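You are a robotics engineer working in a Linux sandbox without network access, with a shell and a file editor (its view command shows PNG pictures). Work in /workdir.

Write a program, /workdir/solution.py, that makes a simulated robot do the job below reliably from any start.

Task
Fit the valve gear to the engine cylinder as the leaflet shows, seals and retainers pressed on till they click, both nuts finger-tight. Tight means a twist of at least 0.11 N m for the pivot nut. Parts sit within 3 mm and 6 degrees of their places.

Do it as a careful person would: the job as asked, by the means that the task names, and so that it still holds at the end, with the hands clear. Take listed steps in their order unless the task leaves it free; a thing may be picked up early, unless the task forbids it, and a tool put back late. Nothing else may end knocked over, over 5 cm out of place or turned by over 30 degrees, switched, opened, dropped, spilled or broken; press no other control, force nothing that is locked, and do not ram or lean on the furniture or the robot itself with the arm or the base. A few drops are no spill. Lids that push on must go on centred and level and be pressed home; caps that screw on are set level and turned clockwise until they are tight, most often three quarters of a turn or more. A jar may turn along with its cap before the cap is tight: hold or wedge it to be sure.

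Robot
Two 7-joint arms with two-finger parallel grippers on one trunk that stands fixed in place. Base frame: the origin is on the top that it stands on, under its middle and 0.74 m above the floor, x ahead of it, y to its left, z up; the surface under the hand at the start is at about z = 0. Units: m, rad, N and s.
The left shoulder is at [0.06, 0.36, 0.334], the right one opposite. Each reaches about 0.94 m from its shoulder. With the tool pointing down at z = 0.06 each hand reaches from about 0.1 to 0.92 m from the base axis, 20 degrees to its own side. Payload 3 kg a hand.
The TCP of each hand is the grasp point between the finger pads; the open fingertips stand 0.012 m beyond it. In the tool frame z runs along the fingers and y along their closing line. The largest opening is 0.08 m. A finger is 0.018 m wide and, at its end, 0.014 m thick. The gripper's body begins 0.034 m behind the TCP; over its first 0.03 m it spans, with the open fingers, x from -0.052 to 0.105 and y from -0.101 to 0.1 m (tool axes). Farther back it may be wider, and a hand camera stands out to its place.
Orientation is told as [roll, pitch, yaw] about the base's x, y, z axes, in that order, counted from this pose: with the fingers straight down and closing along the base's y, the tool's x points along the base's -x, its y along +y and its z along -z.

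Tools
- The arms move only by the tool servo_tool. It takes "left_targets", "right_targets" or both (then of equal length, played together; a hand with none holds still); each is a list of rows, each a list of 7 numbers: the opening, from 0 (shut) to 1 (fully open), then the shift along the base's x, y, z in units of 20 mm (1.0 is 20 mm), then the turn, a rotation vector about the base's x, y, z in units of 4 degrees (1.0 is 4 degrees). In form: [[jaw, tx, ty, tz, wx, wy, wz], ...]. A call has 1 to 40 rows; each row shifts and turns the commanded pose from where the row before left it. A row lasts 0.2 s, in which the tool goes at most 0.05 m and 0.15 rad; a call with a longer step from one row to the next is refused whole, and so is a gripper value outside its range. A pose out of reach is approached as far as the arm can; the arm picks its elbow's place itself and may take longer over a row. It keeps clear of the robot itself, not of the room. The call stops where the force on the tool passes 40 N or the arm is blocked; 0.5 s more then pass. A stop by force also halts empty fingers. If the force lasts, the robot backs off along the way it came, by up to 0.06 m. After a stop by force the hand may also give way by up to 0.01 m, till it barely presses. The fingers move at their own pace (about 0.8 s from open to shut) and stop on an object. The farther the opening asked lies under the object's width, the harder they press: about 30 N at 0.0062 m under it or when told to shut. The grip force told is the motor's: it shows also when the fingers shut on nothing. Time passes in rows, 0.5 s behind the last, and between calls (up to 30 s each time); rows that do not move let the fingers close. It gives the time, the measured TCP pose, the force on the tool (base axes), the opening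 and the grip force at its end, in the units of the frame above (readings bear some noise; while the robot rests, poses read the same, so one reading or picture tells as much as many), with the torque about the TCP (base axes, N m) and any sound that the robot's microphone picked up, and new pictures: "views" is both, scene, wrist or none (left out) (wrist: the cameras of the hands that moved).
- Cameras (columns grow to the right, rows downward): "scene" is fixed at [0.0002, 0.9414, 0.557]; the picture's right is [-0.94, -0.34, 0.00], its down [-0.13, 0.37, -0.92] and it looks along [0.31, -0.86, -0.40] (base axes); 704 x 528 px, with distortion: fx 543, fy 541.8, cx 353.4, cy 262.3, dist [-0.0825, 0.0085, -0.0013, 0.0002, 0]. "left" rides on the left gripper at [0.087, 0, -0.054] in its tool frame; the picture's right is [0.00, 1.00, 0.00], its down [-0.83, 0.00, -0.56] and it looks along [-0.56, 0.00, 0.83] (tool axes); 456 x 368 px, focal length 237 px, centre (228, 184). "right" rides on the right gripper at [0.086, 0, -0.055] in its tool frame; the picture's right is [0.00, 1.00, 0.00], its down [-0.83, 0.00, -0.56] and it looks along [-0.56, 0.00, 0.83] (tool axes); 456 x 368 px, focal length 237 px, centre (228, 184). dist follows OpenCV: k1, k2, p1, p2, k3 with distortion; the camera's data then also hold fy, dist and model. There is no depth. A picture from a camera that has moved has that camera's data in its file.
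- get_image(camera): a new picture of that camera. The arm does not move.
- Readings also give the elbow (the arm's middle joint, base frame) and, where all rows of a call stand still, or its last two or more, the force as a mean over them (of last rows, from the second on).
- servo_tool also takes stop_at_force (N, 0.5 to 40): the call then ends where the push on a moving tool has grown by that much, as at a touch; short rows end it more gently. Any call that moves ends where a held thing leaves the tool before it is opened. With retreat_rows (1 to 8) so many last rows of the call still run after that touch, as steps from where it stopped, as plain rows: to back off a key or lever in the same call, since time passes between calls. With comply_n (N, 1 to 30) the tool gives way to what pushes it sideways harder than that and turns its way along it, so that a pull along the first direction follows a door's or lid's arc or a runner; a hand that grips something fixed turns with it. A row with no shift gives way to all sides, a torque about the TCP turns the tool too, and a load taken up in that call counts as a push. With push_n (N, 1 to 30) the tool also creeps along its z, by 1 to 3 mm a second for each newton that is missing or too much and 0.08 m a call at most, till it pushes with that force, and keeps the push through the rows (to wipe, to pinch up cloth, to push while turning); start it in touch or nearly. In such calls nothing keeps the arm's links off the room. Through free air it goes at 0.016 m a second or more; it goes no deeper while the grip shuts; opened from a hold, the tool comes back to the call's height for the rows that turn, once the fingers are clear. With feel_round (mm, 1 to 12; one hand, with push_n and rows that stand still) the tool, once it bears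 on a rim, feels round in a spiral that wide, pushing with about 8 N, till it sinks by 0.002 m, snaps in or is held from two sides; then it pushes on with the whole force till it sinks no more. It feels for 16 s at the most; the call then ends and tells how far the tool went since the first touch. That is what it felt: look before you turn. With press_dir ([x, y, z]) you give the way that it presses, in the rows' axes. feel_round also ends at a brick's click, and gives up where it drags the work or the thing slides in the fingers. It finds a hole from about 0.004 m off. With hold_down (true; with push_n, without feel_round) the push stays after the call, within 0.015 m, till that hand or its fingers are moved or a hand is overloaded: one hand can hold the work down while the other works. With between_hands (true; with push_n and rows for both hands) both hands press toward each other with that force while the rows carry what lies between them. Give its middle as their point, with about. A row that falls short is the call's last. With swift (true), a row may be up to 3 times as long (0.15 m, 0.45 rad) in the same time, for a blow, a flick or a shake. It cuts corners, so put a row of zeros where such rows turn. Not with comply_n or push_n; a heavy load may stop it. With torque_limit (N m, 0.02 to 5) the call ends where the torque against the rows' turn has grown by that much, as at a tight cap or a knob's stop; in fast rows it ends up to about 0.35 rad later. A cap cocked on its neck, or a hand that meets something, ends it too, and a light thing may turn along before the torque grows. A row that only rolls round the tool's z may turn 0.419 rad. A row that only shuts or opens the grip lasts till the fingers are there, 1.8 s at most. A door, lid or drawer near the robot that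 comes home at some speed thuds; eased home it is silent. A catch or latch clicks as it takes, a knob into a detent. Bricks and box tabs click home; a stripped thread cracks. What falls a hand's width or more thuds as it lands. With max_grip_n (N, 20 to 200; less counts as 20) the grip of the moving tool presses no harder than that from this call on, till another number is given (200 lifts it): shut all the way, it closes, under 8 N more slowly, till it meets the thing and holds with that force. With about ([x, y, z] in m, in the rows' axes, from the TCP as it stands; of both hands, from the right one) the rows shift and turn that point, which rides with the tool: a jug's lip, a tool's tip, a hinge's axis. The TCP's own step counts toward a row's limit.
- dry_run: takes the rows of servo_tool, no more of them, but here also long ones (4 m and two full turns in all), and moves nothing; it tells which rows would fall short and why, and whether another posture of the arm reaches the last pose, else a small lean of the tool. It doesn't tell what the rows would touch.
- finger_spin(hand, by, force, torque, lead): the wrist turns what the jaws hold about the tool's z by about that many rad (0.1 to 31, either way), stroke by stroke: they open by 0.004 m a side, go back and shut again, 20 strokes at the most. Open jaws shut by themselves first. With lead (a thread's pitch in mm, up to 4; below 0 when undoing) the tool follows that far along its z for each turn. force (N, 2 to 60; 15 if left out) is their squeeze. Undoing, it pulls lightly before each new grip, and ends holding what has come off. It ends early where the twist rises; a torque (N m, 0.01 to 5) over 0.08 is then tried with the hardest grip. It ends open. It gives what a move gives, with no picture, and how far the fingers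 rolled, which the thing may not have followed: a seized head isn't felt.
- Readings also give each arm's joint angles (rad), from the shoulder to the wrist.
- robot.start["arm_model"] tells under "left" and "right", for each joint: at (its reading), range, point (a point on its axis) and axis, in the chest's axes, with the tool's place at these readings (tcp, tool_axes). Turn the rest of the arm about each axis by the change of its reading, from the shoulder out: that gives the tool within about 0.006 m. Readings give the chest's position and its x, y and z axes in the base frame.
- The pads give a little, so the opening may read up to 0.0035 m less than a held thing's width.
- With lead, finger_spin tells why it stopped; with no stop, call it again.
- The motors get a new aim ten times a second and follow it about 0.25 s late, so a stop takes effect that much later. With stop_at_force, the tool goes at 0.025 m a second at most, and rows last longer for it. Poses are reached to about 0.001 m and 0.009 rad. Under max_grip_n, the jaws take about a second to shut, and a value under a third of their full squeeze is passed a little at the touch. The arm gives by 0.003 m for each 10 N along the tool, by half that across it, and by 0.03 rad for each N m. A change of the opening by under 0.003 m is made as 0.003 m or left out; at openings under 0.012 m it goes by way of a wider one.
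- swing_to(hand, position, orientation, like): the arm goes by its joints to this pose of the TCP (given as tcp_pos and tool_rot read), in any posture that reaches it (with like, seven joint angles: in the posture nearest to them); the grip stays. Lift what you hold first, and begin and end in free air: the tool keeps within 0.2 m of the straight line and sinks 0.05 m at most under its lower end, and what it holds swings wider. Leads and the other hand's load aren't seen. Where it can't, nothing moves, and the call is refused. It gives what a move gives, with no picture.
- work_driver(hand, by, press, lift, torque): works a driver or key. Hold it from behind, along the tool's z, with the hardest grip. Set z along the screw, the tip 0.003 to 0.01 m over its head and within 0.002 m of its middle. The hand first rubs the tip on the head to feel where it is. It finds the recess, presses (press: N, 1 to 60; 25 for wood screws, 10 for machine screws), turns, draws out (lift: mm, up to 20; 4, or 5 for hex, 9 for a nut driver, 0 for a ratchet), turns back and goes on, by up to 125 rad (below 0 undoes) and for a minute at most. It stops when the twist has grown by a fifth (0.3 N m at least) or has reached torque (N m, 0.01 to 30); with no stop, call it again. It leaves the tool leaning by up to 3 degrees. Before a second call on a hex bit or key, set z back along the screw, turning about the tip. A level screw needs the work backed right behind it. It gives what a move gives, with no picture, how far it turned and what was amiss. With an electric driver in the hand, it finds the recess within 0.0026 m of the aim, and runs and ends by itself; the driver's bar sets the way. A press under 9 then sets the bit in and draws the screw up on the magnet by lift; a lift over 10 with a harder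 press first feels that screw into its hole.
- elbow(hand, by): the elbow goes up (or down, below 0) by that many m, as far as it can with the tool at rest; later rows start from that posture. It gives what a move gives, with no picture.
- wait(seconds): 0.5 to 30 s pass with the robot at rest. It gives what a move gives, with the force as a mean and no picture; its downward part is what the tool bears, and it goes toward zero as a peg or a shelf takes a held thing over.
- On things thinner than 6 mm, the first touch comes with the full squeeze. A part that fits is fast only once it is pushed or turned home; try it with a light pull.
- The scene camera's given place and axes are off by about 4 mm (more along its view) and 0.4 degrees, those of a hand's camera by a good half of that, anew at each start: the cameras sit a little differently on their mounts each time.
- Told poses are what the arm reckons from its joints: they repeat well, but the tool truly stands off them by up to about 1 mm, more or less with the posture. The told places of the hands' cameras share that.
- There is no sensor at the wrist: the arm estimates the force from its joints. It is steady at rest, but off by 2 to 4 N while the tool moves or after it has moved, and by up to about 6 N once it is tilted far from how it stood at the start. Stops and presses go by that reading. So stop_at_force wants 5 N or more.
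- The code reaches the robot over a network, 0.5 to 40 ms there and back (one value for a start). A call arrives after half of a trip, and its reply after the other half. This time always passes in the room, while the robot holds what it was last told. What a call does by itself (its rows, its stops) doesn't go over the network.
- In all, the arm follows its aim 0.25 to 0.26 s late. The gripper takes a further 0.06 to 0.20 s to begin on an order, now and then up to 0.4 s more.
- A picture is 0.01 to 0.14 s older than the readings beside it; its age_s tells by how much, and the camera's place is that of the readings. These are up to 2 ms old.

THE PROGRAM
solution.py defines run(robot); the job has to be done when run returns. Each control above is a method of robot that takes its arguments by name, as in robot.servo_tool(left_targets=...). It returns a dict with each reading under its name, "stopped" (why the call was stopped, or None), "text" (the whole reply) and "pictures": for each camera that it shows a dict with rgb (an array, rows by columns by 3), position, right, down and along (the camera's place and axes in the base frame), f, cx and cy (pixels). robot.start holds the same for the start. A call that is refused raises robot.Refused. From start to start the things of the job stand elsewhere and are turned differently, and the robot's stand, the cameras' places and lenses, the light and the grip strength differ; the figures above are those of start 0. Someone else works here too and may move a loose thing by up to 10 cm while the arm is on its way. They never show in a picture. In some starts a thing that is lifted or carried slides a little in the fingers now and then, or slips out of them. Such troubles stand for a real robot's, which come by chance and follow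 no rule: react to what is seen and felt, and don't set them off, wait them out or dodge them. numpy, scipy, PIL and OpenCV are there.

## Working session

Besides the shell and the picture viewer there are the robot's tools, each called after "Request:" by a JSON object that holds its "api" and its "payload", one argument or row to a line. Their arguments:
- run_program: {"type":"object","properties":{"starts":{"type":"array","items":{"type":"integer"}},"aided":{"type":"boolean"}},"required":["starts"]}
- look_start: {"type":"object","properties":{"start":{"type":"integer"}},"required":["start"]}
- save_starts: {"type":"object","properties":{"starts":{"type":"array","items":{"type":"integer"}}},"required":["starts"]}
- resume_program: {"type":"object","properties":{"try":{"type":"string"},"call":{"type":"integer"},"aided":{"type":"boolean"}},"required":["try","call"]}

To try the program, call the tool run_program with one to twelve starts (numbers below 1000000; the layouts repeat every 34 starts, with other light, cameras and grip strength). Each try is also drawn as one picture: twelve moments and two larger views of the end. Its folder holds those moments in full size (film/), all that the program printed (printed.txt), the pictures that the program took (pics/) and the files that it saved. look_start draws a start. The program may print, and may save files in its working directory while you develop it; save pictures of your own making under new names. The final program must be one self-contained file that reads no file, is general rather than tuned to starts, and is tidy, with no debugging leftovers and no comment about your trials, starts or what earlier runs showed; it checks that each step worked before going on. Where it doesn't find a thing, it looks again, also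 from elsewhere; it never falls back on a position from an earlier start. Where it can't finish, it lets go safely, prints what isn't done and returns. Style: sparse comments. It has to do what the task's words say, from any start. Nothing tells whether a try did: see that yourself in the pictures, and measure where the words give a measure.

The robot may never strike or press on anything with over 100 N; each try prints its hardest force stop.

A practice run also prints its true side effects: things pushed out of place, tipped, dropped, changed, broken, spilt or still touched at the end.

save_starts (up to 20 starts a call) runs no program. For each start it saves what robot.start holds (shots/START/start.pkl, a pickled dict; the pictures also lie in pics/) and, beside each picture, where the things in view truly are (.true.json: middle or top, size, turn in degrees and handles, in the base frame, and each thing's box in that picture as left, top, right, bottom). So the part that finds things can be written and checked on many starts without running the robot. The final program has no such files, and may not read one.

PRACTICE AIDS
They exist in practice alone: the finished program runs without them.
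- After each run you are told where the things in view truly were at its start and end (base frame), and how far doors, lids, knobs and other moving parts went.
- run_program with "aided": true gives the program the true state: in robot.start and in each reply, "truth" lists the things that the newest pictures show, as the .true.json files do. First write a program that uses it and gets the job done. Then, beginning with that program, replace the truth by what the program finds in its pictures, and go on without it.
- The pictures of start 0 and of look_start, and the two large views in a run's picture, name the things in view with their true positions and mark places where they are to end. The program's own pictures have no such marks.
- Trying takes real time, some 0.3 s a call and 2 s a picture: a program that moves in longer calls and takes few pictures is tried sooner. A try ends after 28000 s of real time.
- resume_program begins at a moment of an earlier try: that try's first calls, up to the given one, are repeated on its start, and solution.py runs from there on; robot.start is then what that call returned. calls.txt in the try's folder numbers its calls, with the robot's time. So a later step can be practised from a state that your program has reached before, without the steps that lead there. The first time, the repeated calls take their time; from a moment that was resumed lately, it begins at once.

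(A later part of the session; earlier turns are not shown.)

```bash
cd /workdir && grep -n 'TROUBLE\|!!\|^[a-z]\|staged\|visit' runs/024_start41/log.txt | cut -c1-170 | head -60; grep -h 'on post' runs/024_start*/log.txt | cut -c10-100
```

```text
1:calib left [-0.53 -1.35  1.33] [-2.63 -0.2   2.02] [-0.33 -0.15 -0.62] -6.341693869272752 [0.79 0.83 0.87 0.79 0.84]
4:survey 8 [('sea', 0.98, 'T[1, 0, -1]/0'), ('sea', 0.92, 'T[0, 0, -1]/0'), ('roc', 0.92, 'T[-1, 0, 0]/0'), ('roc', 0.87, 'T[1, 0, 0]/0'), ('spr', 0.71, 'T[0, 0, -1]/0'),
5:calib right [-2.29  0.79 -1.32] [-0.76  4.97  1.9 ] [-0.04 -0.7  -0.19] 2.235651615796188 [0.68 0.68 0.74 0.69 0.66]
8:survey 16 [('sea', 0.98, 'T[1, 0, -1]/0'), ('sea', 0.95, 'T[0, 0, -1]/0'), ('roc', 0.9, 'T[-1, 0, 0]/0'), ('roc', 0.74, 'T[1, 0, 0]/0'), ('spr', 0.68, 'T[0, 0, -1]/0'),
10:seal -21 left True [107.83 255.52   5.71] 0 lean 0.00
13:TROUBLE the seal is no longer there [0.45 0.39 0.05] 
16:survey 6 [('sea', 0.98, 'T[1, 1, -1]/0'), ('sea', 0.95, 'T[0, 0, -1]/0'), ('roc', 0.93, 'T[-1, 0, 0]/0'), ('roc', 0.88, 'T[1, 0, 0]/0'), ('spr', 0.67, 'T[2, -1, -1]/0'
19:survey 14 [('sea', 0.97, 'T[1, 1, -1]/0'), ('sea', 0.95, 'T[0, 0, -1]/0'), ('roc', 0.89, 'T[-1, 0, 0]/0'), ('roc', 0.73, 'T[1, 0, 0]/0'), ('spr', 0.66, 'T[0, 0, -1]/0'
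21:seal -21 left True [153.27 234.5    5.86] 0 lean 0.00
36:seal 21 right True [-129.68   55.93    5.78] 0 lean 0.00
51:spring -21 right False [-28.34 -92.86  16.66] 0 lean -0.55
57:   !! 188 servo_tool ['stopped in row 7 (right hand): the held thing left the tool; the commanded pose is now the measured one']
58:TROUBLE a part slipped out of the fingers [0.31 0.03 0.11] stopped in row 7 (right hand): the held thing left the tool;
61:survey 6 [('roc', 0.93, 'T[-1, 0, 0]/0'), ('roc', 0.88, 'T[1, 0, 0]/0'), ('spr', 0.66, 'T[3, 1, 5]/90'), ('spr', 0.61, 'T[-1, 1, -1]/0'), ('nut', 0.81, 'T[0, 0, -1]/0'
64:survey 14 [('roc', 0.89, 'T[-1, 0, 0]/0'), ('roc', 0.73, 'T[1, 0, 0]/0'), ('spr', 0.67, 'T[-1, 1, -1]/0'), ('spr', 0.66, 'T[1, 1, 5]/90'), ('nut', 0.84, 'T[0, 0, -1]/0
66:spring -21 right True [-151.2     1.82   16.44] 0 lean 0.00
81:spring 21 right False [-11.45 -97.11  11.79] 90 lean -0.55
87:  staged [278.59 -48.97  11.55] 90 T[3, -1, 0]/90
90:spring 21 right False [ -64.53 -179.14   11.66] 90 lean -0.52
96:  staged [198.71 -28.47  16.35] 0 T[-3, 1, -1]/180
99:spring 21 right True [-137.77 -159.51   16.63] 0 lean 0.00
114:retainer -21 right True [100.25 106.53   4.72] 0 lean 0.00
130:retainer 21 right True [ 82.07 205.93   4.57] 0 lean 0.00
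145:push rod -21 right True [  79.41 -174.99   70.99] 0 lean 0.00
159:push rod 21 right True [  78.68 -224.72   70.81] 0 lean 0.00
174:rocker arm -21 right False [ 119.61 -115.83    7.54] 0 lean 0.11
180:   !! 520 swing_to ['heard: thud', 'stopped (right hand): the held thing left the tool; the commanded pose is now the measured one']
181:TROUBLE a part slipped out of the fingers [ 0.48 -0.18  0.23] stopped (right hand): the held thing left the tool; the comm
184:survey 6 [('roc', 0.92, 'T[0, 0, 0]/0'), ('roc', 0.89, 'T[-1, 2, 0]/0'), ('nut', 0.79, 'T[0, 1, -1]/0'), ('nut', 0.77, 'T[-1, -1, -1]/0')] 428
186:rocker arm -21 left True [ 135.97 -316.65    8.14] 0 lean 0.00
202:rocker arm 21 left True [ -80.5  -236.44    7.43] 0 lean 0.00
218:nut -21 right False [113.34  20.02   7.79] 0 lean 0.57
224:  staged [298.46 -69.1    7.25] 0 T[1, 0, -1]/0
227:nut -21 right True [ -43.39 -199.91    7.87] 0 lean 0.00
242:nut 21 right True [ -26.47 -329.21    7.71] 0 lean 0.00
248:   !! 719 servo_tool ['stopped in row 7 (right hand): the held thing left the tool; the commanded pose is now the measured one']
249:TROUBLE a part slipped out of the fingers [ 0.31 -0.2   0.12] stopped in row 7 (right hand): the held thing left the tool;
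252:survey 6 [('nut', 0.64, 'T[0, 0, -1]/180')] 472
256:nut 21 left False [ -15.72 -300.14    8.33] 180 lean 0.90
262:  staged [ 337.82 -169.35    7.73] 90 T[0, 1, 0]/90
265:nut 21 left False [  -1.93 -300.09    8.2 ] 90 lean -0.06
271:  staged [ 337.82 -169.35    7.73] 90 T[-3, 8, 0]/0
274:nut 21 left True [   1.24 -306.92    7.76] 0 lean 0.00
 seal -21 0.49 [-0.21 -0.28 -0.81] -0.0 T[-1, 1, -2]/0
 seal 21 0.46 [-0.13 -0.13 -1.22] 0.0 T[-1, 43, -3]/0
 seal 21 0.41 [-0.08  0.06 -0.47] 0.0 T[-1, 1, -2]/0
 seal -21 1.14 [ 0.05 -0.1   0.09] -0.0 T[-1, 1, -1]/0
 spring -21 1.12 [-0.09 -0.15 -0.94] 0.0 T[0, 1, -2]/0
 spring 21 0.28 [-0.04  0.07 -0.17] 0.0 T[0, 43, -1]/0
 spring 21 1.02 [-0.11 -0.17 -1.83] 0.0 T[0, 1, -3]/0
 spring -21 1.21 [-0.25 -0.76  0.13] 0.0 T[0, 1, -1]/0
 retainer -21 0.82 [-0.44  0.02  0.66] -0.0 T[-1, 1, 0]/0
 retainer 21 0.5 [-0.26 -0.07 -1.5 ] -0.0 T[-1, 43, -2]/0
 retainer 21 0.8 [-0.69  0.09  1.19] 0.0 T[-1, 1, 0]/0
 retainer -21 0.82 [-0.64  0.12  1.2 ] -0.0 T[-1, 1, 0]/0
 push rod -21 0.94 [0.06 0.13 1.17] -0.0 T[-1, 1, 0]/0
 push rod 21 0.59 [ 0.06 -0.18 30.06] 0.0 T[0, 43, 29]/0
 push rod 21 0.98 [0.12 0.04 0.39] -0.0 T[-1, 1, -1]/0
 push rod -21 1.04 [-0.02  0.17  0.87] -0.0 T[-1, 1, 0]/0
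 rocker arm -21 1.41 [-0.22  0.21 -0.52] 3.2 T[0, 1, -1]/4
 rocker arm 21 0.21 [-0.05 -0.26  4.48] -1.3 T[0, 43, 4]/4
 rocker arm 21 1.4 [-0.37 -0.04 -0.19] -0.2 T[0, 1, -1]/1
 rocker arm -21 1.31 [-0.61  0.75  0.78] 2.5 T[0, 2, 0]/4
 nut -21 0.62 [-0.59 -0.26  1.13] -20.6 T[-1, 1, 0]/0
 nut 21 0.34 [-0.1  -0.02  4.55] 0.6 T[-1, 43, 4]/0
 nut 21 0.83 [-0.04  0.03 -0.06] -30.9 T[-1, 1, -1]/0
 nut -21 0.82 [-0.02 -0.17  0.07] -22.3 T[-1, 1, -1]/0
 seal -21 0.46 [ 0.13 -0.03  5.82] 0.0 T[0, 0, 5]/0
 seal 21 0.43 [-0.74 -0.44 -4.65] -0.0 T[-1, 42, -5]/0
 seal 21 0.53 [-0.17  0.19 -0.7 ] -0.0 T[-1, 0, -2]/0
 seal -21 1.32 [ 0.05 -0.07  0.02] 0.0 T[0, 0, -1]/0
 spring -21 1.28 [-0.3  -0.99 -1.84] 0.0 T[0, 0, -3]/0
 spring 21 0.34 [-0.3   0.08 -0.98] 0.0 T[0, 43, -2]/0
 spring 21 1.27 [ 0.27 -0.44 -0.22] -0.0 T[0, 0, -1]/180
 spring -21 1.32 [-0.28 -1.39 -0.55] 0.0 T[0, 0, -1]/0
 retainer -21 0.77 [-0.06 -0.24  0.03] -0.0 T[0, 0, 0]/0
 retainer 21 0.36 [-0.09 -0.18 -1.17] 0.0 T[0, 42, -2]/0
 retainer 21 0.8 [-0.22 -0.06  0.33] -0.0 T[-1, 0, 0]/0
 retainer -21 0.85 [-0.27  0.03  0.38] -0.0 T[-1, 0, 0]/0
 push rod -21 1.02 [ 0.19 -0.17 -0.78] -0.0 T[1, 0, -2]/0
 push rod 21 0.52 [ 0.04 -0.01  0.39] -0.0 T[1, 42, 0]/0
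 push rod 21 1.16 [ 0.06  0.08 -0.16] -0.0 T[0, 0, -1]/0
 push rod -21 1.08 [-0.03 -0.39 -0.87] -0.0 T[1, -1, -2]/0
 rocker arm -21 1.36 [ 0.23 -0.67  0.33] -0.2 T[1, 1, -1]/2
 rocker arm 21 0.26 [ 0.4  -0.19 11.35] 1.4 T[1, 43, 10]/2
 rocker arm 21 1.4 [-0.12  0.46  0.26] -0.1 T[1, 1, -1]/2
 rocker arm -21 1.36 [-0.14 -0.24  0.  ] -0.6 T[0, 1, -1]/2
 nut -21 0.85 [ 0.02 -0.75  1.07] -18.6 T[0, -1, 1]/0
 nut 21 0.28 [ 0.41 -0.22 -2.91] 0.9 T[0, 42, -3]/0
 nut 21 1.25 [-0.83  0.6   0.91] -19.3 T[-1, 1, 1]/0
 nut -21 1.37 [-0.64  0.65  0.44] -17.0 T[-1, 1, 0]/0
```

```bash
cd /workdir && wc -l src/*.py tools/* && cat src/10_geom.py src/20_shape.py src/25_models.py
```

```text
    94 src/10_geom.py
   100 src/20_shape.py
    45 src/25_models.py
   180 src/30_view.py
   173 src/35_body.py
   137 src/37_parts.py
   117 src/40_arm.py
    92 src/45_sight.py
    98 src/46_find.py
   282 src/50_plan.py
   197 src/55_scout.py
   217 src/60_job.py
    16 tools/aid.py
    22 tools/ba0.py
    42 tools/base.py
    15 tools/body.py
    76 tools/dev.py
    38 tools/dims.py
     1 tools/last.sh
     8 tools/lay.py
    21 tools/lay2.py
     1 tools/mk.sh
    11 tools/mont.py
    36 tools/ov0.py
    20 tools/plans.py
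    18 tools/rec.py
    21 tools/sheet.py
  2078 total
"""Fits seals, springs, retainers, push rods, rocker arms and nuts to the engine cylinder."""
import contextlib
import functools
import itertools
import operator

import cv2
import numpy as np
from scipy import ndimage
from scipy.spatial.distance import cdist
from scipy.spatial.transform import Rotation

MM = 0.001
UP = np.array([0.0, 0.0, 1.0])
FINGERS_DOWN = np.diag([-1.0, 1.0, -1.0])
WIDEST = 0.08


class Trouble(Exception):
    """A step did not work out."""


class Lost(Trouble):
    """A part is not where it was thought to be."""


def turn(*vector):
    return Rotation.from_rotvec(vector).as_matrix()


def turn_of(matrix):
    return Rotation.from_matrix(matrix).as_rotvec()


def attitude(yaw=0.0, pitch=0.0, roll=0.0):
    return turn(0, 0, yaw) @ turn(0, pitch, 0) @ turn(roll, 0, 0) @ FINGERS_DOWN


def wrap(angle):
    return (angle + np.pi) % (2 * np.pi) - np.pi


def norm(vectors):
    return np.linalg.norm(vectors, axis=-1)


def unit(vectors):
    return vectors / np.maximum(norm(vectors), 1e-12)[..., None]


def circle(count):
    angles = np.linspace(0, 2 * np.pi, count, endpoint=False)
    return np.c_[np.cos(angles), np.sin(angles), np.zeros(count)]


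class Pose:
    def __init__(self, place=(0, 0, 0), axes=np.eye(3)):
        self.p, self.R = np.array(place, float), np.array(axes, float)

    @staticmethod
    def flat(x, y, z=0.0, yaw=0.0):
        return Pose((x, y, z), turn(0, 0, yaw))

    @staticmethod
    def step(six):
        return Pose(six[:3], turn(*six[3:6]))

    @property
    def yaw(self):
        return np.arctan2(self.R[1, 0], self.R[0, 0])

    def __matmul__(self, other):
        return Pose(self(other.p), self.R @ other.R)

    def __call__(self, points):
        return np.asarray(points) @ self.R.T + self.p

    def inverse(self):
        return Pose(-self.R.T @ self.p, self.R.T)

    def shifted(self, by):
        return Pose(self.p + by, self.R)

    def raised(self, by):
        return self.shifted(by * UP)


def between(start, end, step=0.04, swing=0.12):
    shift, twist = end.p - start.p, turn_of(end.R @ start.R.T)
    count = int(max(1, np.ceil(norm(shift) / step), np.ceil(norm(twist) / swing)))
    return [Pose(start.p + share * shift, turn(*share * twist) @ start.R)
            for share in np.arange(1, count + 1) / count]


class Shape:
    """The visible edges of a rigid thing, built from sizes in mm.

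    An edge's sign is +1 where its outer side is the brighter one, 0 where that is open.
    """

    def __init__(self):
        self.fixed, self.walls, self.posts, self.prisms, self.hulls = [], [], [], [], []

    def _add(self, points, along, outward, sign):
        columns = np.broadcast_arrays(np.array(points) * MM, along, outward)
        self.fixed.append(np.c_[np.hstack(columns), np.full(len(points), sign)])
        return self

    def ring(self, x, y, z, radius, sign=0):
        outward = circle(int(np.clip(4 * radius, 16, 40)))
        return self._add(radius * outward + (x, y, z), np.cross(UP, outward), outward, sign)

    def line(self, start, end, sign=0, pitch=4):
        start, end = np.array(start, float), np.array(end, float)
        count = max(2, int(norm(end - start) / pitch))
        points = start + (end - start) * ((np.arange(count) + 0.5) / count)[:, None]
        along = unit(end - start)
        outward = np.cross(along, UP) if abs(along[2]) < 0.9 else unit(start * (1, 1, 0))
        return self._add(points, along, outward, sign)

    def outline(self, corners, z, sign=0, pitch=4, skip=0.0):
        """Corners go anticlockwise; skip leaves out that much at each one."""
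        corners = np.c_[corners, np.full(len(corners), z)]
        for start, end in zip(corners, np.roll(corners, -1, 0)):
            gap = skip * unit(end - start)
            self.line(start + gap, end - gap, sign, pitch)
        return self

    def wall(self, x, y, low, high, radius, sign=0, pitch=2.5):
        for z in np.linspace(low, high, max(2, int((high - low) / pitch))):
            self.walls.append([x * MM, y * MM, z * MM, radius * MM, sign])
        return self

    def post(self, x, y, low, high, radius):
        self.posts.append(np.array([x, y, low + 0.3, high - 0.3, radius - 0.3]) * MM)
        self.hulls.append(np.vstack([radius * circle(16) + (x, y, z) for z in (low, high)]) * MM)
        return self

    def prism(self, corners, low, high):
        corners = np.c_[corners, np.full(len(corners), low)] * MM
        normals = np.r_[unit(np.cross(np.roll(corners, -1, 0) - corners, UP)), [UP, -UP]]
        levels = np.r_[np.sum(normals[:-2] * corners, 1), high * MM, -low * MM]
        self.prisms.append((normals, levels - 0.3 * MM))
        self.hulls.append(np.r_[corners, corners + (high - low) * MM * UP])
        return self

    def shade(self, other, offset):
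        """Lets another shape, standing at the offset, hide this one's edges."""
        x, y, z = offset
        self.posts += [post + (x, y, z, z, 2 * MM) for post in other.posts]
        self.prisms += [(normals, levels + normals @ offset + 2 * MM) for normals, levels in other.prisms]

    def hides(self, points, eye):
        rays = eye - points
        rays[np.abs(rays) < 1e-9] = 1e-9
        hidden = np.zeros(len(points), bool)
        for x, y, low, high, radius in self.posts:
            offset = points[:, :2] - (x, y)
            a = np.sum(rays[:, :2] ** 2, 1)
            b = np.sum(offset * rays[:, :2], 1)
            root = b * b - a * (np.sum(offset ** 2, 1) - radius ** 2)
            half = np.sqrt(np.maximum(root, 0))
            ends = (np.array([[low], [high]]) - points[:, 2]) / rays[:, 2]
            enter = np.maximum((-b - half) / a, ends.min(0))
            leave = np.minimum((-b + half) / a, ends.max(0))
            hidden |= (leave > np.maximum(enter, 0) + 1e-4) & (enter < 1)
        for normals, levels in self.prisms:
            slopes = rays @ normals.T + 1e-12
            ends = (levels - points @ normals.T) / slopes
            enter = np.where(slopes < 0, ends, -np.inf).max(1)
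            leave = np.where(slopes > 0, ends, np.inf).min(1)
            hidden |= (leave > np.maximum(enter, 0) + 1e-4) & (enter < 1)
        return hidden

    def edges(self, eye):
        """Rows of point, tangent, outward direction and sign, as seen from the eye."""
        rows = list(self.fixed)
        if self.walls:
            walls = np.array(self.walls)
            toward = (eye - walls[:, :3]) * (1, 1, 0)
            cosine = np.minimum(walls[:, 3] / norm(toward), 1)[:, None]
            toward = unit(toward)
            for side in (1, -1):
                outward = cosine * toward + side * np.sqrt(1 - cosine ** 2) * np.cross(UP, toward)
                points = walls[:, :3] + walls[:, 3:4] * outward
                rows.append(np.c_[points, np.tile(UP, (len(walls), 1)), outward, walls[:, 4]])
        rows = np.vstack(rows)
        return rows[~self.hides(rows[:, :3], eye)]


def rectangle(x0, x1, half_width):
    return [(x1, -half_width), (x1, half_width), (x0, half_width), (x0, -half_width)]


def block(x, y, z):
    return np.array(list(itertools.product(x, y, z))) * MM


# One finger from its pad outward, in the tool's frame.
FINGER = [block((-9, 9), (-0.5, 14), (-7, 12)),
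          np.r_[block((-9, 9), (7, 15), (-5,)), block((-11, 11), (14, 27), (-26,))],
          block((-11, 11), (4, 27), (-45, -26))]

# The engine's frame stands on the bench under its middle, with x toward the valves (mm).
HOLE, STUD, VALVE, SIDES, DECK = -25, 0, 26, (-21, 21), 105.6


def engine_shape(fitted=()):
    shape = Shape().outline(rectangle(-65, 65, 70), 4.6, 1, 6, 3)
    shape.prism(rectangle(-48, 48, 49), 11, 100).prism(rectangle(-20, 57, 57), 20, 95)
    for y in SIDES:
        shape.ring(HOLE, y, 103.3, 3.44, 1).ring(HOLE, y, DECK, 5.45)
        shape.ring(STUD, y, DECK, 5.4, 1).wall(STUD, y, 108, 148, 5.4, 1)
        shape.wall(STUD, y, 153, 165, 3.92, 1).ring(STUD, y, 165.8, 3.92, 1)
        shape.ring(VALVE, y, DECK, 7.73).ring(VALVE, y, 110.2, 7.73)
        shape.wall(VALVE, y, 113, 148, 3.24).ring(VALVE, y, 149.4, 3.24)
        shape.post(STUD, y, 100, 150.1, 5.4).post(STUD, y, 100, 165.8, 3.92)
        shape.post(VALVE, y, 100, 110.2, 7.73).post(VALVE, y, 100, 149.4, 3.24)
    for kind, side in fitted:
        shape.shade(kind.shape, kind.place(side).p)
    return shape


def holder_shape():
    shape = Shape().outline(rectangle(-29, 29, 45), 41, 0, 5, 3).outline(rectangle(-29, 29, 45), 0, 1, 5, 3)
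    return shape.prism(rectangle(-29, 29, 45), 0, 41)


def on_leaflet(across, up):
    """The leaflet's frame stands at the middle of its foot line, with x toward its back."""
    return np.stack(np.broadcast_arrays(0.577 * np.array(up), across, up), -1).reshape(-1, 3)


def leaflet_shape():
    corners = on_leaflet((-211, -211, 211, 211), (262, 0, 0, 262))
    return functools.reduce(lambda shape, ends: shape.line(*ends, 0, 8), zip(corners, corners[1:]), Shape())


ENGINE, HOLDER, LEAFLET = engine_shape(), holder_shape(), leaflet_shape()
```

```bash
cd /workdir && cat src/30_view.py src/35_body.py src/37_parts.py
```

```text
class View:
    """One picture of a hand's camera."""

    def __init__(self, picture, arm):
        self.arm, self.opening = arm, arm.opening
        self.told = camera_pose(picture)
        self.tool = self.told @ arm.mount.inverse()
        self.rgb = picture["rgb"].astype(np.float32)
        self.size = np.array(self.rgb.shape[1::-1])
        self.focal = np.array([picture["f"], picture.get("fy", picture["f"])])
        self.centre = np.array([picture["cx"], picture["cy"]]) - 0.5
        if picture.get("dist") is not None:
            lens = np.c_[np.r_[np.diag(self.focal), [[0, 0]]], np.r_[self.centre, 1]]
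            self.rgb = cv2.undistort(self.rgb, lens, np.array(picture["dist"], float))
        self.smooth = cv2.GaussianBlur(self.rgb, (0, 0), 0.6)
        self.clear = np.ones(self.rgb.shape[:2], np.float32)
        for side in (1, -1):
            for piece in FINGER:
                self.cover(balls(self.tool((piece + (0, self.opening / 2, 0)) * (1, side, 1)), 0.0003))
        self.beside_fingers = self.clear.copy()

    @property
    def camera(self):
        return self.told @ self.arm.fix

    def tint(self):
        """How much greener, bluer and lighter each pixel is than the wood round it, in logs."""
        red, green, blue = cv2.split(np.log(self.smooth + 8))
        colour = np.dstack([green - red, blue - green, (red + green + blue) / 3])
        ahead = self.on_plane(np.dstack(np.meshgrid(*map(np.arange, self.size))), 0)[..., 0]
        warm = (self.beside_fingers > 0) & (colour[..., 0] < -0.18) & (colour[..., 1] < -0.27)
        likely = warm & (ahead > 0.05) & (ahead < 0.6)
        wood = np.median(colour[likely] if likely.sum() > 2000 else colour.reshape(-1, 3), 0)
        for reach, spread in ((25, (0.12, 0.15, 0.8)), (10, (0.07, 0.09, 0.45))):
            alike = np.float32(np.all(np.abs(colour - wood) < spread, -1) * self.beside_fingers)
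            wood = (cv2.GaussianBlur(colour * alike[..., None], (0, 0), reach) + 0.02 * wood) \
                / (cv2.GaussianBlur(alike, (0, 0), reach)[..., None] + 0.02)
        return cv2.split(np.float32(colour - wood))

    def paints(self):
        """How plainly each pixel shows each of the colours that matter, from 0 to 1."""
        green, blue, light = self.tint()
        paints = {"pale": ramp(blue, 0.05, 0.15), "brown": ramp(0.5 * blue - green, 0.04, 0.1) * ramp(green, -0.02, -0.06),
                  "green": ramp(np.minimum(green + 0.3 * blue, green - blue), 0.08, 0.2) * ramp(light, 0.1, -0.1),
                  "brass": ramp(blue - 0.3 * np.minimum(light, 0), -0.08, -0.22),
                  "dark": ramp(blue + green, 0.05, 0.2) * ramp(light, -0.2, -0.45) * ramp(blue, -0.03, 0.05),
                  "steel": ramp(blue + 0.2 * np.maximum(light, 0), 0.04, 0.12) * ramp(light, -0.5, -0.25)}
        paints["any"] = np.max([*paints.values()], 0)
        return paints

    def pixels(self, local):
        return self.centre + self.focal * local[..., :2] / np.maximum(local[..., 2:], 1e-3)

    def project(self, points):
        return self.pixels(self.camera.inverse()(points))

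    def on_plane(self, pixels, z):
        camera = self.camera
        flat = (np.asarray(pixels) - self.centre) / self.focal
        rays = np.concatenate([flat, np.ones_like(flat[..., :1])], -1) @ camera.R.T
        return camera.p + rays * ((z - camera.p[2]) / np.minimum(rays[..., 2:], -1e-3))

    def cover(self, solid):
        """Marks the picture as out of sight within the hull of these balls."""
        local = self.camera.inverse()(solid[:, :3])
        ahead = local[:, 2] > 0.02
        if ahead.any():
            radii = 2 + self.focal[0] * solid[ahead, 3] / local[ahead, 2]
            rims = self.pixels(local[ahead])[:, None] + radii[:, None, None] * circle(8)[:, :2]
            hull = cv2.convexHull(np.clip(rims, -5000, 5000).round().astype(np.int32).reshape(-1, 2))
            cv2.fillConvexPoly(self.clear, hull, 0)

    def sees(self, pixels, covered_too=False):
        inside = np.all((pixels > 3) & (pixels < self.size - 4), -1)
        return inside & (covered_too | (sample(self.clear, pixels) > 0.99))

    def trace(self, rows, placed):
        """Pixels and outward normals of edge rows; placed is the thing in the camera's frame."""
        pixels = self.pixels(placed(rows[:, :3]))
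        along = unit(self.pixels(placed(rows[:, :3] + 1e-4 * rows[:, 3:6])) - pixels)
        normals = np.c_[along[:, 1], -along[:, 0]]
        outward = self.pixels(placed(rows[:, :3] + 1e-4 * rows[:, 6:9])) - pixels
        return pixels, normals * np.where(np.sum(normals * outward, 1) < 0, -1, 1)[:, None]

    def nearest_edges(self, pixels, normals, signs, reach):
        """Offsets along the normals to the likeliest edge within reach, with weights."""
        steps = np.arange(-reach - 1.5, reach + 1.6, 0.5)
        lines = pixels[:, None] + normals[:, None] * steps[:, None]
        along = np.c_[normals[:, 1], -normals[:, 0]][:, None]
        profile = sum(sample(self.smooth, lines + k * along) for k in (-0.8, 0, 0.8)) / 3
        slope = profile[:, 2:] - profile[:, :-2]
        strength = steepness(slope, signs[:, None])
        before, middle, after = strength[:, :-2], strength[:, 1:-1], strength[:, 2:]
        steps = steps[2:-2]
        peaks = (middle >= before) & (middle > after)
        merit = peaks * middle / (middle + 12) * np.exp(-0.7 * (steps / reach) ** 2)
        best = np.arange(len(pixels)), merit.argmax(1)
        bend = np.minimum(before[best] - 2 * middle[best] + after[best], -1e-6)
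        offset = steps[best[1]] + 0.5 * np.clip(0.5 * (before[best] - after[best]) / bend, -1, 1)
        return offset, peaks[best] * middle[best] ** 2 / (middle[best] ** 2 + 5 ** 2)


def steepness(slopes, signs):
    return np.where(signs == 0, norm(slopes) / np.sqrt(3), np.maximum(signs * slopes.mean(-1), 0))


def ramp(values, start, end):
    return np.clip((values - start) / (end - start), 0, 1)


def camera_pose(picture):
    axes = np.c_[picture["right"], picture["down"], picture["along"]]
    return Pose(picture["position"], Rotation.from_matrix(axes).as_matrix())


def sample(image, pixels):
    flat = np.clip(np.asarray(pixels, np.float32).reshape(-1, 2), -1e4, 1e4)
    padded = np.zeros((-(-max(len(flat), 1) // 512) * 512, 2), np.float32)
    padded[:len(flat)] = flat
    values = cv2.remap(image, padded.reshape(-1, 512, 2), None, cv2.INTER_LINEAR,
                       borderMode=cv2.BORDER_REPLICATE)
    values = values.reshape(-1, *image.shape[2:])[:len(flat)]
    return values.reshape(*np.shape(pixels)[:-1], *image.shape[2:])


def likeliest_values(shape, views, place, guess, spread, held=False, count=400):
    """Of many values round the guess, those that put the shape's edges on the strongest slopes."""
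    trials = np.random.default_rng(0).normal(size=(count, len(guess))) * np.linspace(0, 1, count)[:, None] ** 0.5
    merit = -0.01 * np.sum(trials ** 2, 1)
    for view in views:
        placed = place(guess, view)
        rows = shape.edges(placed.inverse().p)
        pixels, normals = view.trace(rows, placed)
        moves = [view.pixels(place(guess + 0.01 * step, view)(rows[:, :3])) - pixels for step in np.diag(spread)]
        pixels = pixels + np.tensordot(trials, moves, 1) / 0.01
        slope = sample(view.smooth, pixels + 0.8 * normals) - sample(view.smooth, pixels - 0.8 * normals)
        strength = steepness(slope, rows[:, 9])
        merit += np.sum(view.sees(pixels, held) * strength / (strength + 15), 1) / max(len(rows), 20)
    return guess + trials[merit.argmax()] * spread


def fit_edges(shape, views, place, guess, spread, reaches=(3, 2, 1.5, 1.5), held=False, search=False):
    """Moves a shape till its edges lie on those of the pictures.

    place(values, view) is the shape's pose in that camera's frame; spread is how far the values
    may be off the guess. Gives the values and the share of edges met in each picture.
    """
    guess, spread = np.array(guess, float), np.array(spread, float)
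    values = likeliest_values(shape, views, place, guess, spread, held) if search else guess.copy()
    for reach in reaches:
        matches = []
        for view in views:
            placed = place(values, view)
            rows = shape.edges(placed.inverse().p)
            pixels, normals = view.trace(rows, placed)
            seen = view.sees(pixels, held)
            rows, pixels, normals = rows[seen], pixels[seen], normals[seen]
            offset, weight = view.nearest_edges(pixels, normals, rows[:, 9], reach)
            matches.append((view, rows[:, :3], normals, np.sum(pixels * normals, 1) + offset, weight))

        def misses(trial):
            return [np.sum(view.pixels(place(trial, view)(points)) * normals, 1) - target
                    for view, points, normals, target, _ in matches]

        weights = np.concatenate([match[4] for match in matches])
        error = np.concatenate(misses(values))
        slopes = np.column_stack([(np.concatenate(misses(values + 1e-3 * step)) - error) / 1e-3
                                  for step in np.diag(spread)])
        change = np.zeros(len(values))
        for _ in range(5):
            trust = weights / (1 + ((error + slopes @ change) / (0.3 * reach)) ** 2) ** 2
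            change = -np.linalg.solve(slopes.T @ (trust[:, None] * slopes) + np.eye(len(values)),
                                      slopes.T @ (trust * error) + (values - guess) / spread)
        values += change * spread
    support = [np.sum(match[4] * (np.abs(miss) < 0.8)) / max(len(miss), 20)
               for match, miss in zip(matches, misses(values))]
    return values, np.array(support)




def balls(points, radius):
    points = np.reshape(points, (-1, 3))
    return np.c_[points, np.broadcast_to(radius, len(points))]


def chain(start, end, radius, pitch):
    return balls(np.linspace(start, end, int(norm(np.subtract(end, start)) / pitch) + 2), radius)


def crate(low, high, pitch=8):
    """Balls over the sides and the top of a box that is given in mm."""
    low, high = np.array(low) * MM, np.array(high) * MM
    ticks = [np.linspace(a, b, int((b - a) / MM / pitch) + 2) for a, b in zip(low, high)]
    points = np.stack(np.meshgrid(*ticks), -1).reshape(-1, 3)
    return balls(points[np.any(points == high, 1) | np.any(points[:, :2] == low[:2], 1)], MM)


def moved(solid, pose):
    return np.c_[pose(solid[:, :3]), solid[:, 3]]


def gap_between(some, others):
    return np.min(cdist(some[:, :3], others[:, :3]) - some[:, 3:] - others[:, 3], initial=1.0)


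# Rounded boxes in the tool's frame (mm): the core's low corner, its high corner and the rounding.
FINGER_BOXES = np.array([(-8, 1, -6, 8, 13, 11, 1), (-8, 9, -14, 8, 19, -6, 2),
                         (-9, 12, -24, 9, 25, -16, 2), (-9, 6, -40, 9, 25, -27, 2)]) * MM
HAND_BOXES = np.array([(-14, -98, -107, 14, 98, -38, 5), (-17, 0, -107, 17, 92, -75, 5),
                       (-20, -50, -107, 20, 50, -66, 6), (-51, -17, -80, 0, 17, -46, 1),
                       (94, 0, -66, 94, 0, -66, 18.5), (55, 0, -82, 78, 0, -76, 7),
                       (25, 0, -93, 55, 0, -86, 7), (0, 0, -260, 0, 0, -125, 44),
                       (-16, 0, -146, 16, 82, -130, 12)]) * MM


@functools.lru_cache(64)
def hand_boxes(opening):
    finger = FINGER_BOXES + np.array([0, 1, 0, 0, 1, 0, 0]) * opening / 2
    boxes = np.r_[finger, finger * (1, -1, 1, 1, -1, 1, 1), HAND_BOXES]
    return (boxes[:, :3] + boxes[:, 3:6]) / 2, np.abs(boxes[:, 3:6] - boxes[:, :3]) / 2, boxes[:, 6]


def hand_gap(tool, opening, solid):
    """The least distance from a hand to the balls, up to 0.03 m."""
    local = (solid[:, :3] - tool.p) @ tool.R
    near = np.all(np.abs(local - (0.03, 0, -0.145)) < (0.115, 0.135, 0.19) + solid[:, 3:], 1)
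    middles, halves, rounding = hand_boxes(opening)
    beyond = np.maximum(np.abs(local[near, None] - middles) - halves, 0)
    gaps = np.sqrt(np.einsum("ijk,ijk->ij", beyond, beyond)) - rounding - solid[near, 3:]
    return gaps.min(initial=0.03)


def hand_depth(axes, opening):
    """How far the fingers, and how far the rest of the hand, reach down below the TCP."""
    middles, halves, rounding = hand_boxes(opening)
    depths = halves @ np.abs(axes[2]) - middles @ axes[2] + rounding
    return depths[:8].max(), depths[8:].max()


class Body:
    """The kinematics of one arm."""

    def __init__(self, start, name, tool):
        model = start["arm_model"][name]
        chest = Pose(start["chest position"], np.transpose(start["chest axes"]))
        self.at, self.tool = np.array(model["at"]), tool
        self.low, self.high = np.transpose(model["range"])
        self.points, self.axes = chest(model["point"]), np.array(model["axis"]) @ chest.R.T
        self.crosses = np.array([np.cross(np.eye(3), axis) for axis in unit(self.axes)])
        self.shoulder = self.points[1]
        foot = self.shoulder * (1, 1, 0)
        self.stand = np.r_[chain(foot, foot + 0.26 * UP, 0.066, 0.015),
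                           chain(foot, foot + 0.08 * UP, 0.101, 0.01),
                           chain(foot, foot - (0.08, 0, 0), 0.101, 0.02)]

    def forward(self, joints):
        """The tool's pose, with a point on each joint's axis and that axis."""
        angles = (joints - self.at)[:, None, None]
        turns = np.eye(3) + np.sin(angles) * self.crosses \
            + (1 - np.cos(angles)) * (self.crosses @ self.crosses)
        shift, axes, points, lines = np.zeros(3), np.eye(3), [], []
        for point, line, rotation in zip(self.points, self.axes, turns):
            points.append(shift + axes @ point)
            lines.append(axes @ line)
            axes = axes @ rotation
            shift = points[-1] - axes @ point
        return Pose(shift, axes) @ self.tool, np.array(points), np.array(lines)

    def slack(self, joints):
        return np.minimum(joints - self.low, self.high - joints)

    def solve(self, goal, joints, ease=0.0, rounds=12):
        """Joint angles for the pose, or None; ease draws them away from their ends."""
        for count in range(rounds):
            tool, points, lines = self.forward(joints)
            error = np.r_[goal.p - tool.p, 0.3 * turn_of(goal.R @ tool.R.T)]
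            easing = ease if count < rounds - 8 else 0.0
            if not easing and norm(error) < 0.001:
                return joints
            slopes = np.c_[np.cross(lines, tool.p - points), 0.3 * lines].T
            inverse = slopes.T @ np.linalg.inv(slopes @ slopes.T + 2e-4 * np.eye(6))
            wish = easing * ((0.3 / (joints - self.low + 0.1)) ** 2
                             - (0.3 / (self.high - joints + 0.1)) ** 2
                             - joints * (0, 0, 0.1, 0, 0.1, 0, 0))
            change = inverse @ error
            if easing:
                idle = np.linalg.svd(slopes)[2][6]
                change += idle * np.clip(idle @ wish, -0.15, 0.15)
            change *= min(1, 0.5 / max(np.abs(change).max(), 1e-9))
            joints = np.clip(joints + change, self.low + 0.02, self.high - 0.02)
        return None

    def postures(self, goal):
        """Postures for the pose: with the elbow up, then with it swung out to either side."""
        offset = goal.p - self.shoulder
        for seed in ((0, -0.2, 0, 2.2, 0, 1.2, 0), (1.1, -1.1, -1.45, 2.85, -1.3, 1.1, 0),
                     (-1.1, -1.1, 1.45, 2.85, 1.3, 1.1, 0)):
            joints = np.array(seed)
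            joints[0] += np.arctan2(offset[1], offset[0]) * np.sign(self.axes[0, 2])
            tool, _, lines = self.forward(joints)
            middle = (self.low[6] + self.high[6]) / 2
            joints[6] = middle + wrap((goal.yaw - tool.yaw) * np.sign(lines[6, 2]) - middle)
            joints = self.solve(goal, np.clip(joints, self.low, self.high), 0.7, 20)
            if joints is not None:
                yield joints

    def route(self, poses, solid):
        """A posture at the first pose from which the arm gets through them all, and its strain."""
        best = None, np.inf
        for joints in self.postures(poses[-1]):
            slack = 0.3
            for pose in poses[::-1]:
                joints = self.solve(pose, joints)
                if joints is None or self.links_gap(joints, solid) < 0.005:
                    break
                slack = min(slack, self.slack(joints).min())
            else:
                strain = (0.3 - slack) / 0.3 + 0.2 * abs(joints[2])
                if slack > 0.04 and strain < best[1]:
                    best = joints, strain
            if best[1] < 0.3:
                break
        return best

    def forearm(self, points, lines):
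        wrist, side = points[4], lines[5]
        back = lines[4] * np.sign(lines[4] @ (points[3] - wrist))
        return np.r_[chain(wrist - 0.005 * side, wrist + 0.075 * side, 0.053, 0.025),
                     chain(wrist + 0.075 * side, wrist + 0.06 * side + 0.2 * back, 0.04, 0.03),
                     chain(wrist, wrist + 0.2 * back, 0.045, 0.03),
                     chain(wrist + 0.2 * back, wrist + 0.31 * back, 0.06, 0.03),
                     chain(points[3] - 0.06 * lines[3], points[3] + 0.06 * lines[3], 0.062, 0.03)]

    def upper_arm(self, points, lines):
        return np.r_[chain(points[1] - 0.07 * lines[1], points[1] + 0.07 * lines[1], 0.06, 0.025),
                     chain(points[1], points[2], 0.062, 0.03)]

    def solid(self, joints):
        tool, points, lines = self.forward(joints)
        hand = np.r_[chain((0, -0.075, -0.075), (0, 0.075, -0.075), 0.06, 0.035),
                     balls([(0.09, 0, -0.07), (0, -0.04, -0.01), (0, 0.04, -0.01)], 0.035),
                     chain((0, 0, -0.15), (0, 0, -0.26), 0.055, 0.04)]
        return np.r_[self.stand, self.upper_arm(points, lines), self.forearm(points, lines),
                     moved(hand, tool)]

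    def links_gap(self, joints, solid):
        """The least distance from the forearm to the balls, or from the hand to the shoulder."""
        tool, points, lines = self.forward(joints)
        links = self.forearm(points, lines)
        solid = solid[solid[:, 2] + solid[:, 3] > np.min(links[:, 2] - links[:, 3]) - 0.03]
        return min(gap_between(links, solid), hand_gap(tool, WIDEST, self.upper_arm(points, lines)))


def seal_shape():
    shape = Shape().ring(0, 0, 11, 6.2).ring(0, 0, 11, 3.5).ring(0, 0, 6, 6.2).ring(0, 0, 0, 7.25)
    shape.ring(0, 0, 0, 4.1).wall(0, 0, 1, 5, 7.3).wall(0, 0, 7.5, 10, 6.2)
    return shape.post(0, 0, 6, 11, 6.2).post(0, 0, 0, 6, 7.3)


def spring_shape():
    shape = Shape().ring(0, 0, 31.7, 11.7).ring(0, 0, 1.9, 11.7, 1).wall(0, 0, 3, 30, 11.6, 1)
    return shape.post(0, 0, 0, 31.7, 11.7)


def retainer_shape():
    shape = Shape().ring(0, 0, 8.9, 12.5).ring(0, 0, 8.9, 3.5, 1).ring(0, 0, 4.8, 12.5)
    shape.ring(0, 0, 0, 7.1).ring(0, 0, 0, 3.9).wall(0, 0, 5.5, 8, 12.5).wall(0, 0, 1.5, 4, 8)
    return shape.post(0, 0, 4.8, 8.9, 12.5).post(0, 0, 0, 5.4, 7.3)


def rod_shape():
    shape = Shape().wall(0, 0, 2, 127, 3, pitch=4).ring(0, 0, 129, 3).ring(0, 0, 0, 3)
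    return shape.post(0, 0, 0, 129, 3)


def rocker_shape():
    half = [(32.7, 3), (31, 5), (10, 9.05), (-29, 9.05), (-32.2, 7.8), (-33.3, 5)]
    top = half + [(x, -y) for x, y in half[::-1]]
    shape = Shape().outline(top, 11.8, pitch=2.5).ring(0, 0, 12, 4.15, 1).ring(-25, 0, 12, 6.05)
    shape.ring(0, 0, 8.3, 4.4, 1).ring(-25, 0, 2, 6.3).prism(top, 8.4, 11.8).post(-25, 0, 11, 15, 3.5)
    for y in (-9, 9):
        shape.line((-27, y, 0), (10, y, 0)).line((10, y, 0), (10, y, 8), pitch=2.5)
        shape.prism([(x, across + 0.9 * y) for x, across in rectangle(-27, 10, 0.9)], 0, 9)
    return shape


def nut_shape():
    corners = 9.1 * circle(6)[:, :2]
    shape = Shape().outline(corners, 16, pitch=2).ring(0, 0, 16, 4.15, 1).ring(0, 0, 1.1, 7.7, 1)
    shape.outline(corners, 4.3, 1, pitch=3).ring(0, 0, 0, 4.5, 1)
    for corner in corners:
        shape.line((*corner, 5), (*corner, 15), pitch=3)
    return shape.prism(corners, 4.3, 16).post(0, 0, 0.6, 5, 7.5)


def column(radius, height):
    return chain((0, 0, radius * MM / 2), (0, 0, (height - 0.7 * radius) * MM), radius * MM, 0.004)


class Kind:
    """A sort of part, with its foot at the origin. Sizes are given in mm.

    From afar it is a patch of the first of its paints. It may lie rolled about its x by any of
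    rolls (degrees), and looks the same after a turn about its z by period (0: after any turn).
    It is widest at the height waist, and is fitted with the TCP at hold above its foot. It goes on
    the post at seat, where its foot meets the post at the height entry and ends at the height rest.
    """

    def __init__(self, name, shape, solid, size, paints, patch, rolls, period, waist, hold, seat, entry, rest):
        self.name, self.shape, self.solid, self.paints, self.patch = name, shape, solid, paints, patch
        self.rolls, self.period = np.radians(rolls), np.radians(period)
        self.width, self.height = np.array(size) * MM
        self.hold, self.seat, self.entry, self.rest = np.array([hold, seat, entry, rest]) * MM
        self.corners, self.middle, self.waist = np.vstack(shape.hulls), self.height / 2 * UP, waist * MM * UP

    def place(self, side, height=None):
        return Pose((self.seat, side * MM, self.rest if height is None else height))

    def standing(self, spot, axes):
        """Its pose on the bench with these axes and its middle over the spot."""
        return Pose(spot - (*(axes @ self.middle)[:2], np.min(self.corners @ axes[2])), axes)

    def lying(self, spot, yaw=0.0, roll=0.0, pitch=0.0):
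        return self.standing(spot, turn(0, 0, yaw) @ turn(0, pitch, 0) @ turn(roll, 0, 0))

    def fallen(self, spot, axes):
        """The pose that it should come to rest in when let go with these axes."""
        if axes[2, 2] > 0.85 and self is not ROD:
            return self.lying(spot, Pose(spot, axes).yaw)
        return self.lying(spot, np.arctan2(axes[0, 2], -axes[1, 2]), np.pi / 2)

    def squared(self, held):
        """Of the poses in the hand that look alike, the one nearest to that of a plain grasp."""
        if self in (SPRING, ROD) and held.R[2, 2] > 0:
            held = held @ Pose(self.height * UP, turn(np.pi, 0, 0))
        angle = np.arctan2(-held.R[1, 0], held.R[1, 1])
        return held @ Pose.flat(0, 0, 0, round(angle / self.period) * self.period if self.period else angle)


SEAL = Kind("seal", seal_shape(), column(7.5, 11), (15, 11), ("green", "brass"), (10, 10),
            rolls=(0, 90, 180), period=0, waist=3.5, hold=13, seat=VALVE, entry=151, rest=111)
SPRING = Kind("spring", spring_shape(), column(12.5, 33), (24, 33), ("dark",), (24, 24),
              rolls=(0, 90), period=0, waist=17, hold=32, seat=VALVE, entry=151, rest=105)
RETAINER = Kind("retainer", retainer_shape(), balls(np.r_[8.5 * circle(12), [(0, 0, 0)]] * MM + 0.005 * UP, 0.0045),
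                (25, 9), ("steel",), (22, 22),
                rolls=(0, 90, 180), period=0, waist=6.8, hold=14, seat=VALVE, entry=151, rest=134.5)
ROD = Kind("push rod", rod_shape(), column(3, 129), (6, 129), ("steel",), (125, 6),
           rolls=(90,), period=0, waist=64.5, hold=122, seat=HOLE, entry=DECK, rest=20)
ROCKER = Kind("rocker arm", rocker_shape(), crate((-32, -8, 0), (32, 8, 13), 5), (18, 15), ("brass",), (62, 16),
              rolls=(0, 90, -90, 180), period=360, waist=9, hold=15, seat=STUD, entry=167, rest=142.5)
NUT = Kind("nut", nut_shape(), column(9, 16), (16, 16), ("dark",), (14, 14),
           rolls=(0, 90, 180), period=60, waist=10, hold=21, seat=STUD, entry=167, rest=154)
KINDS = SEAL, SPRING, RETAINER, ROD, ROCKER, NUT

# What stands in the way, as convex pieces made of balls.
ENGINE_PIECES = [crate((-65, -70, 0), (65, 70, 11)), crate((-48, -49, 11), (48, 49, 110)),
                 crate((-20, -57, 20), (58, 57, 97))] \
    + [chain((x * MM, y * MM, 0.105), (x * MM, y * MM, top * MM), radius * MM, 0.004)
       for y in SIDES for x, top, radius in ((STUD, 148, 5.4), (STUD, 163, 4), (VALVE, 148, 3.3))]
HOLDER_PIECES = [crate((-29, -45, 0), (29, 45, 41))]
LEAFLET_PIECES = [np.r_[balls(on_leaflet(np.r_[-215:216:10], np.c_[0:266:10]) * MM, 0.004),
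                        np.vstack([chain((0, y, 0), (0.17, y, z), 0.004, 0.012)
                                   for y in (-0.21, 0.21) for z in np.linspace(0, 0.25, 12)])]]
TRUNK_PIECES = [chain((0, 0, 0), (0, 0, 0.04), 0.047, 0.01), crate((-90, -28, 60), (62, 28, 95), 10),
                chain((0, 0, 0.09), (-0.05, 0, 0.7), 0.03, 0.02)]
# Two huge balls stand for the wall behind the engine and for the shelf that juts out above it.
ROOM = balls([(100.41, 0, 0.3), (60.39, 0, 80.6)], 100.0)


class Thing:
    def __init__(self, kind, pose):
        self.kind, self.pose, self.moved = kind, pose, False

    @property
    def solid(self):
        return moved(self.kind.solid, self.pose)

    @property
    def middle(self):
        return self.pose(self.kind.middle)

    @property
    def lowest(self):
        return self.pose(self.kind.corners)[:, 2].min()

    @property
    def upright(self):
        return self.pose.R[2, 2] > 0.99
```

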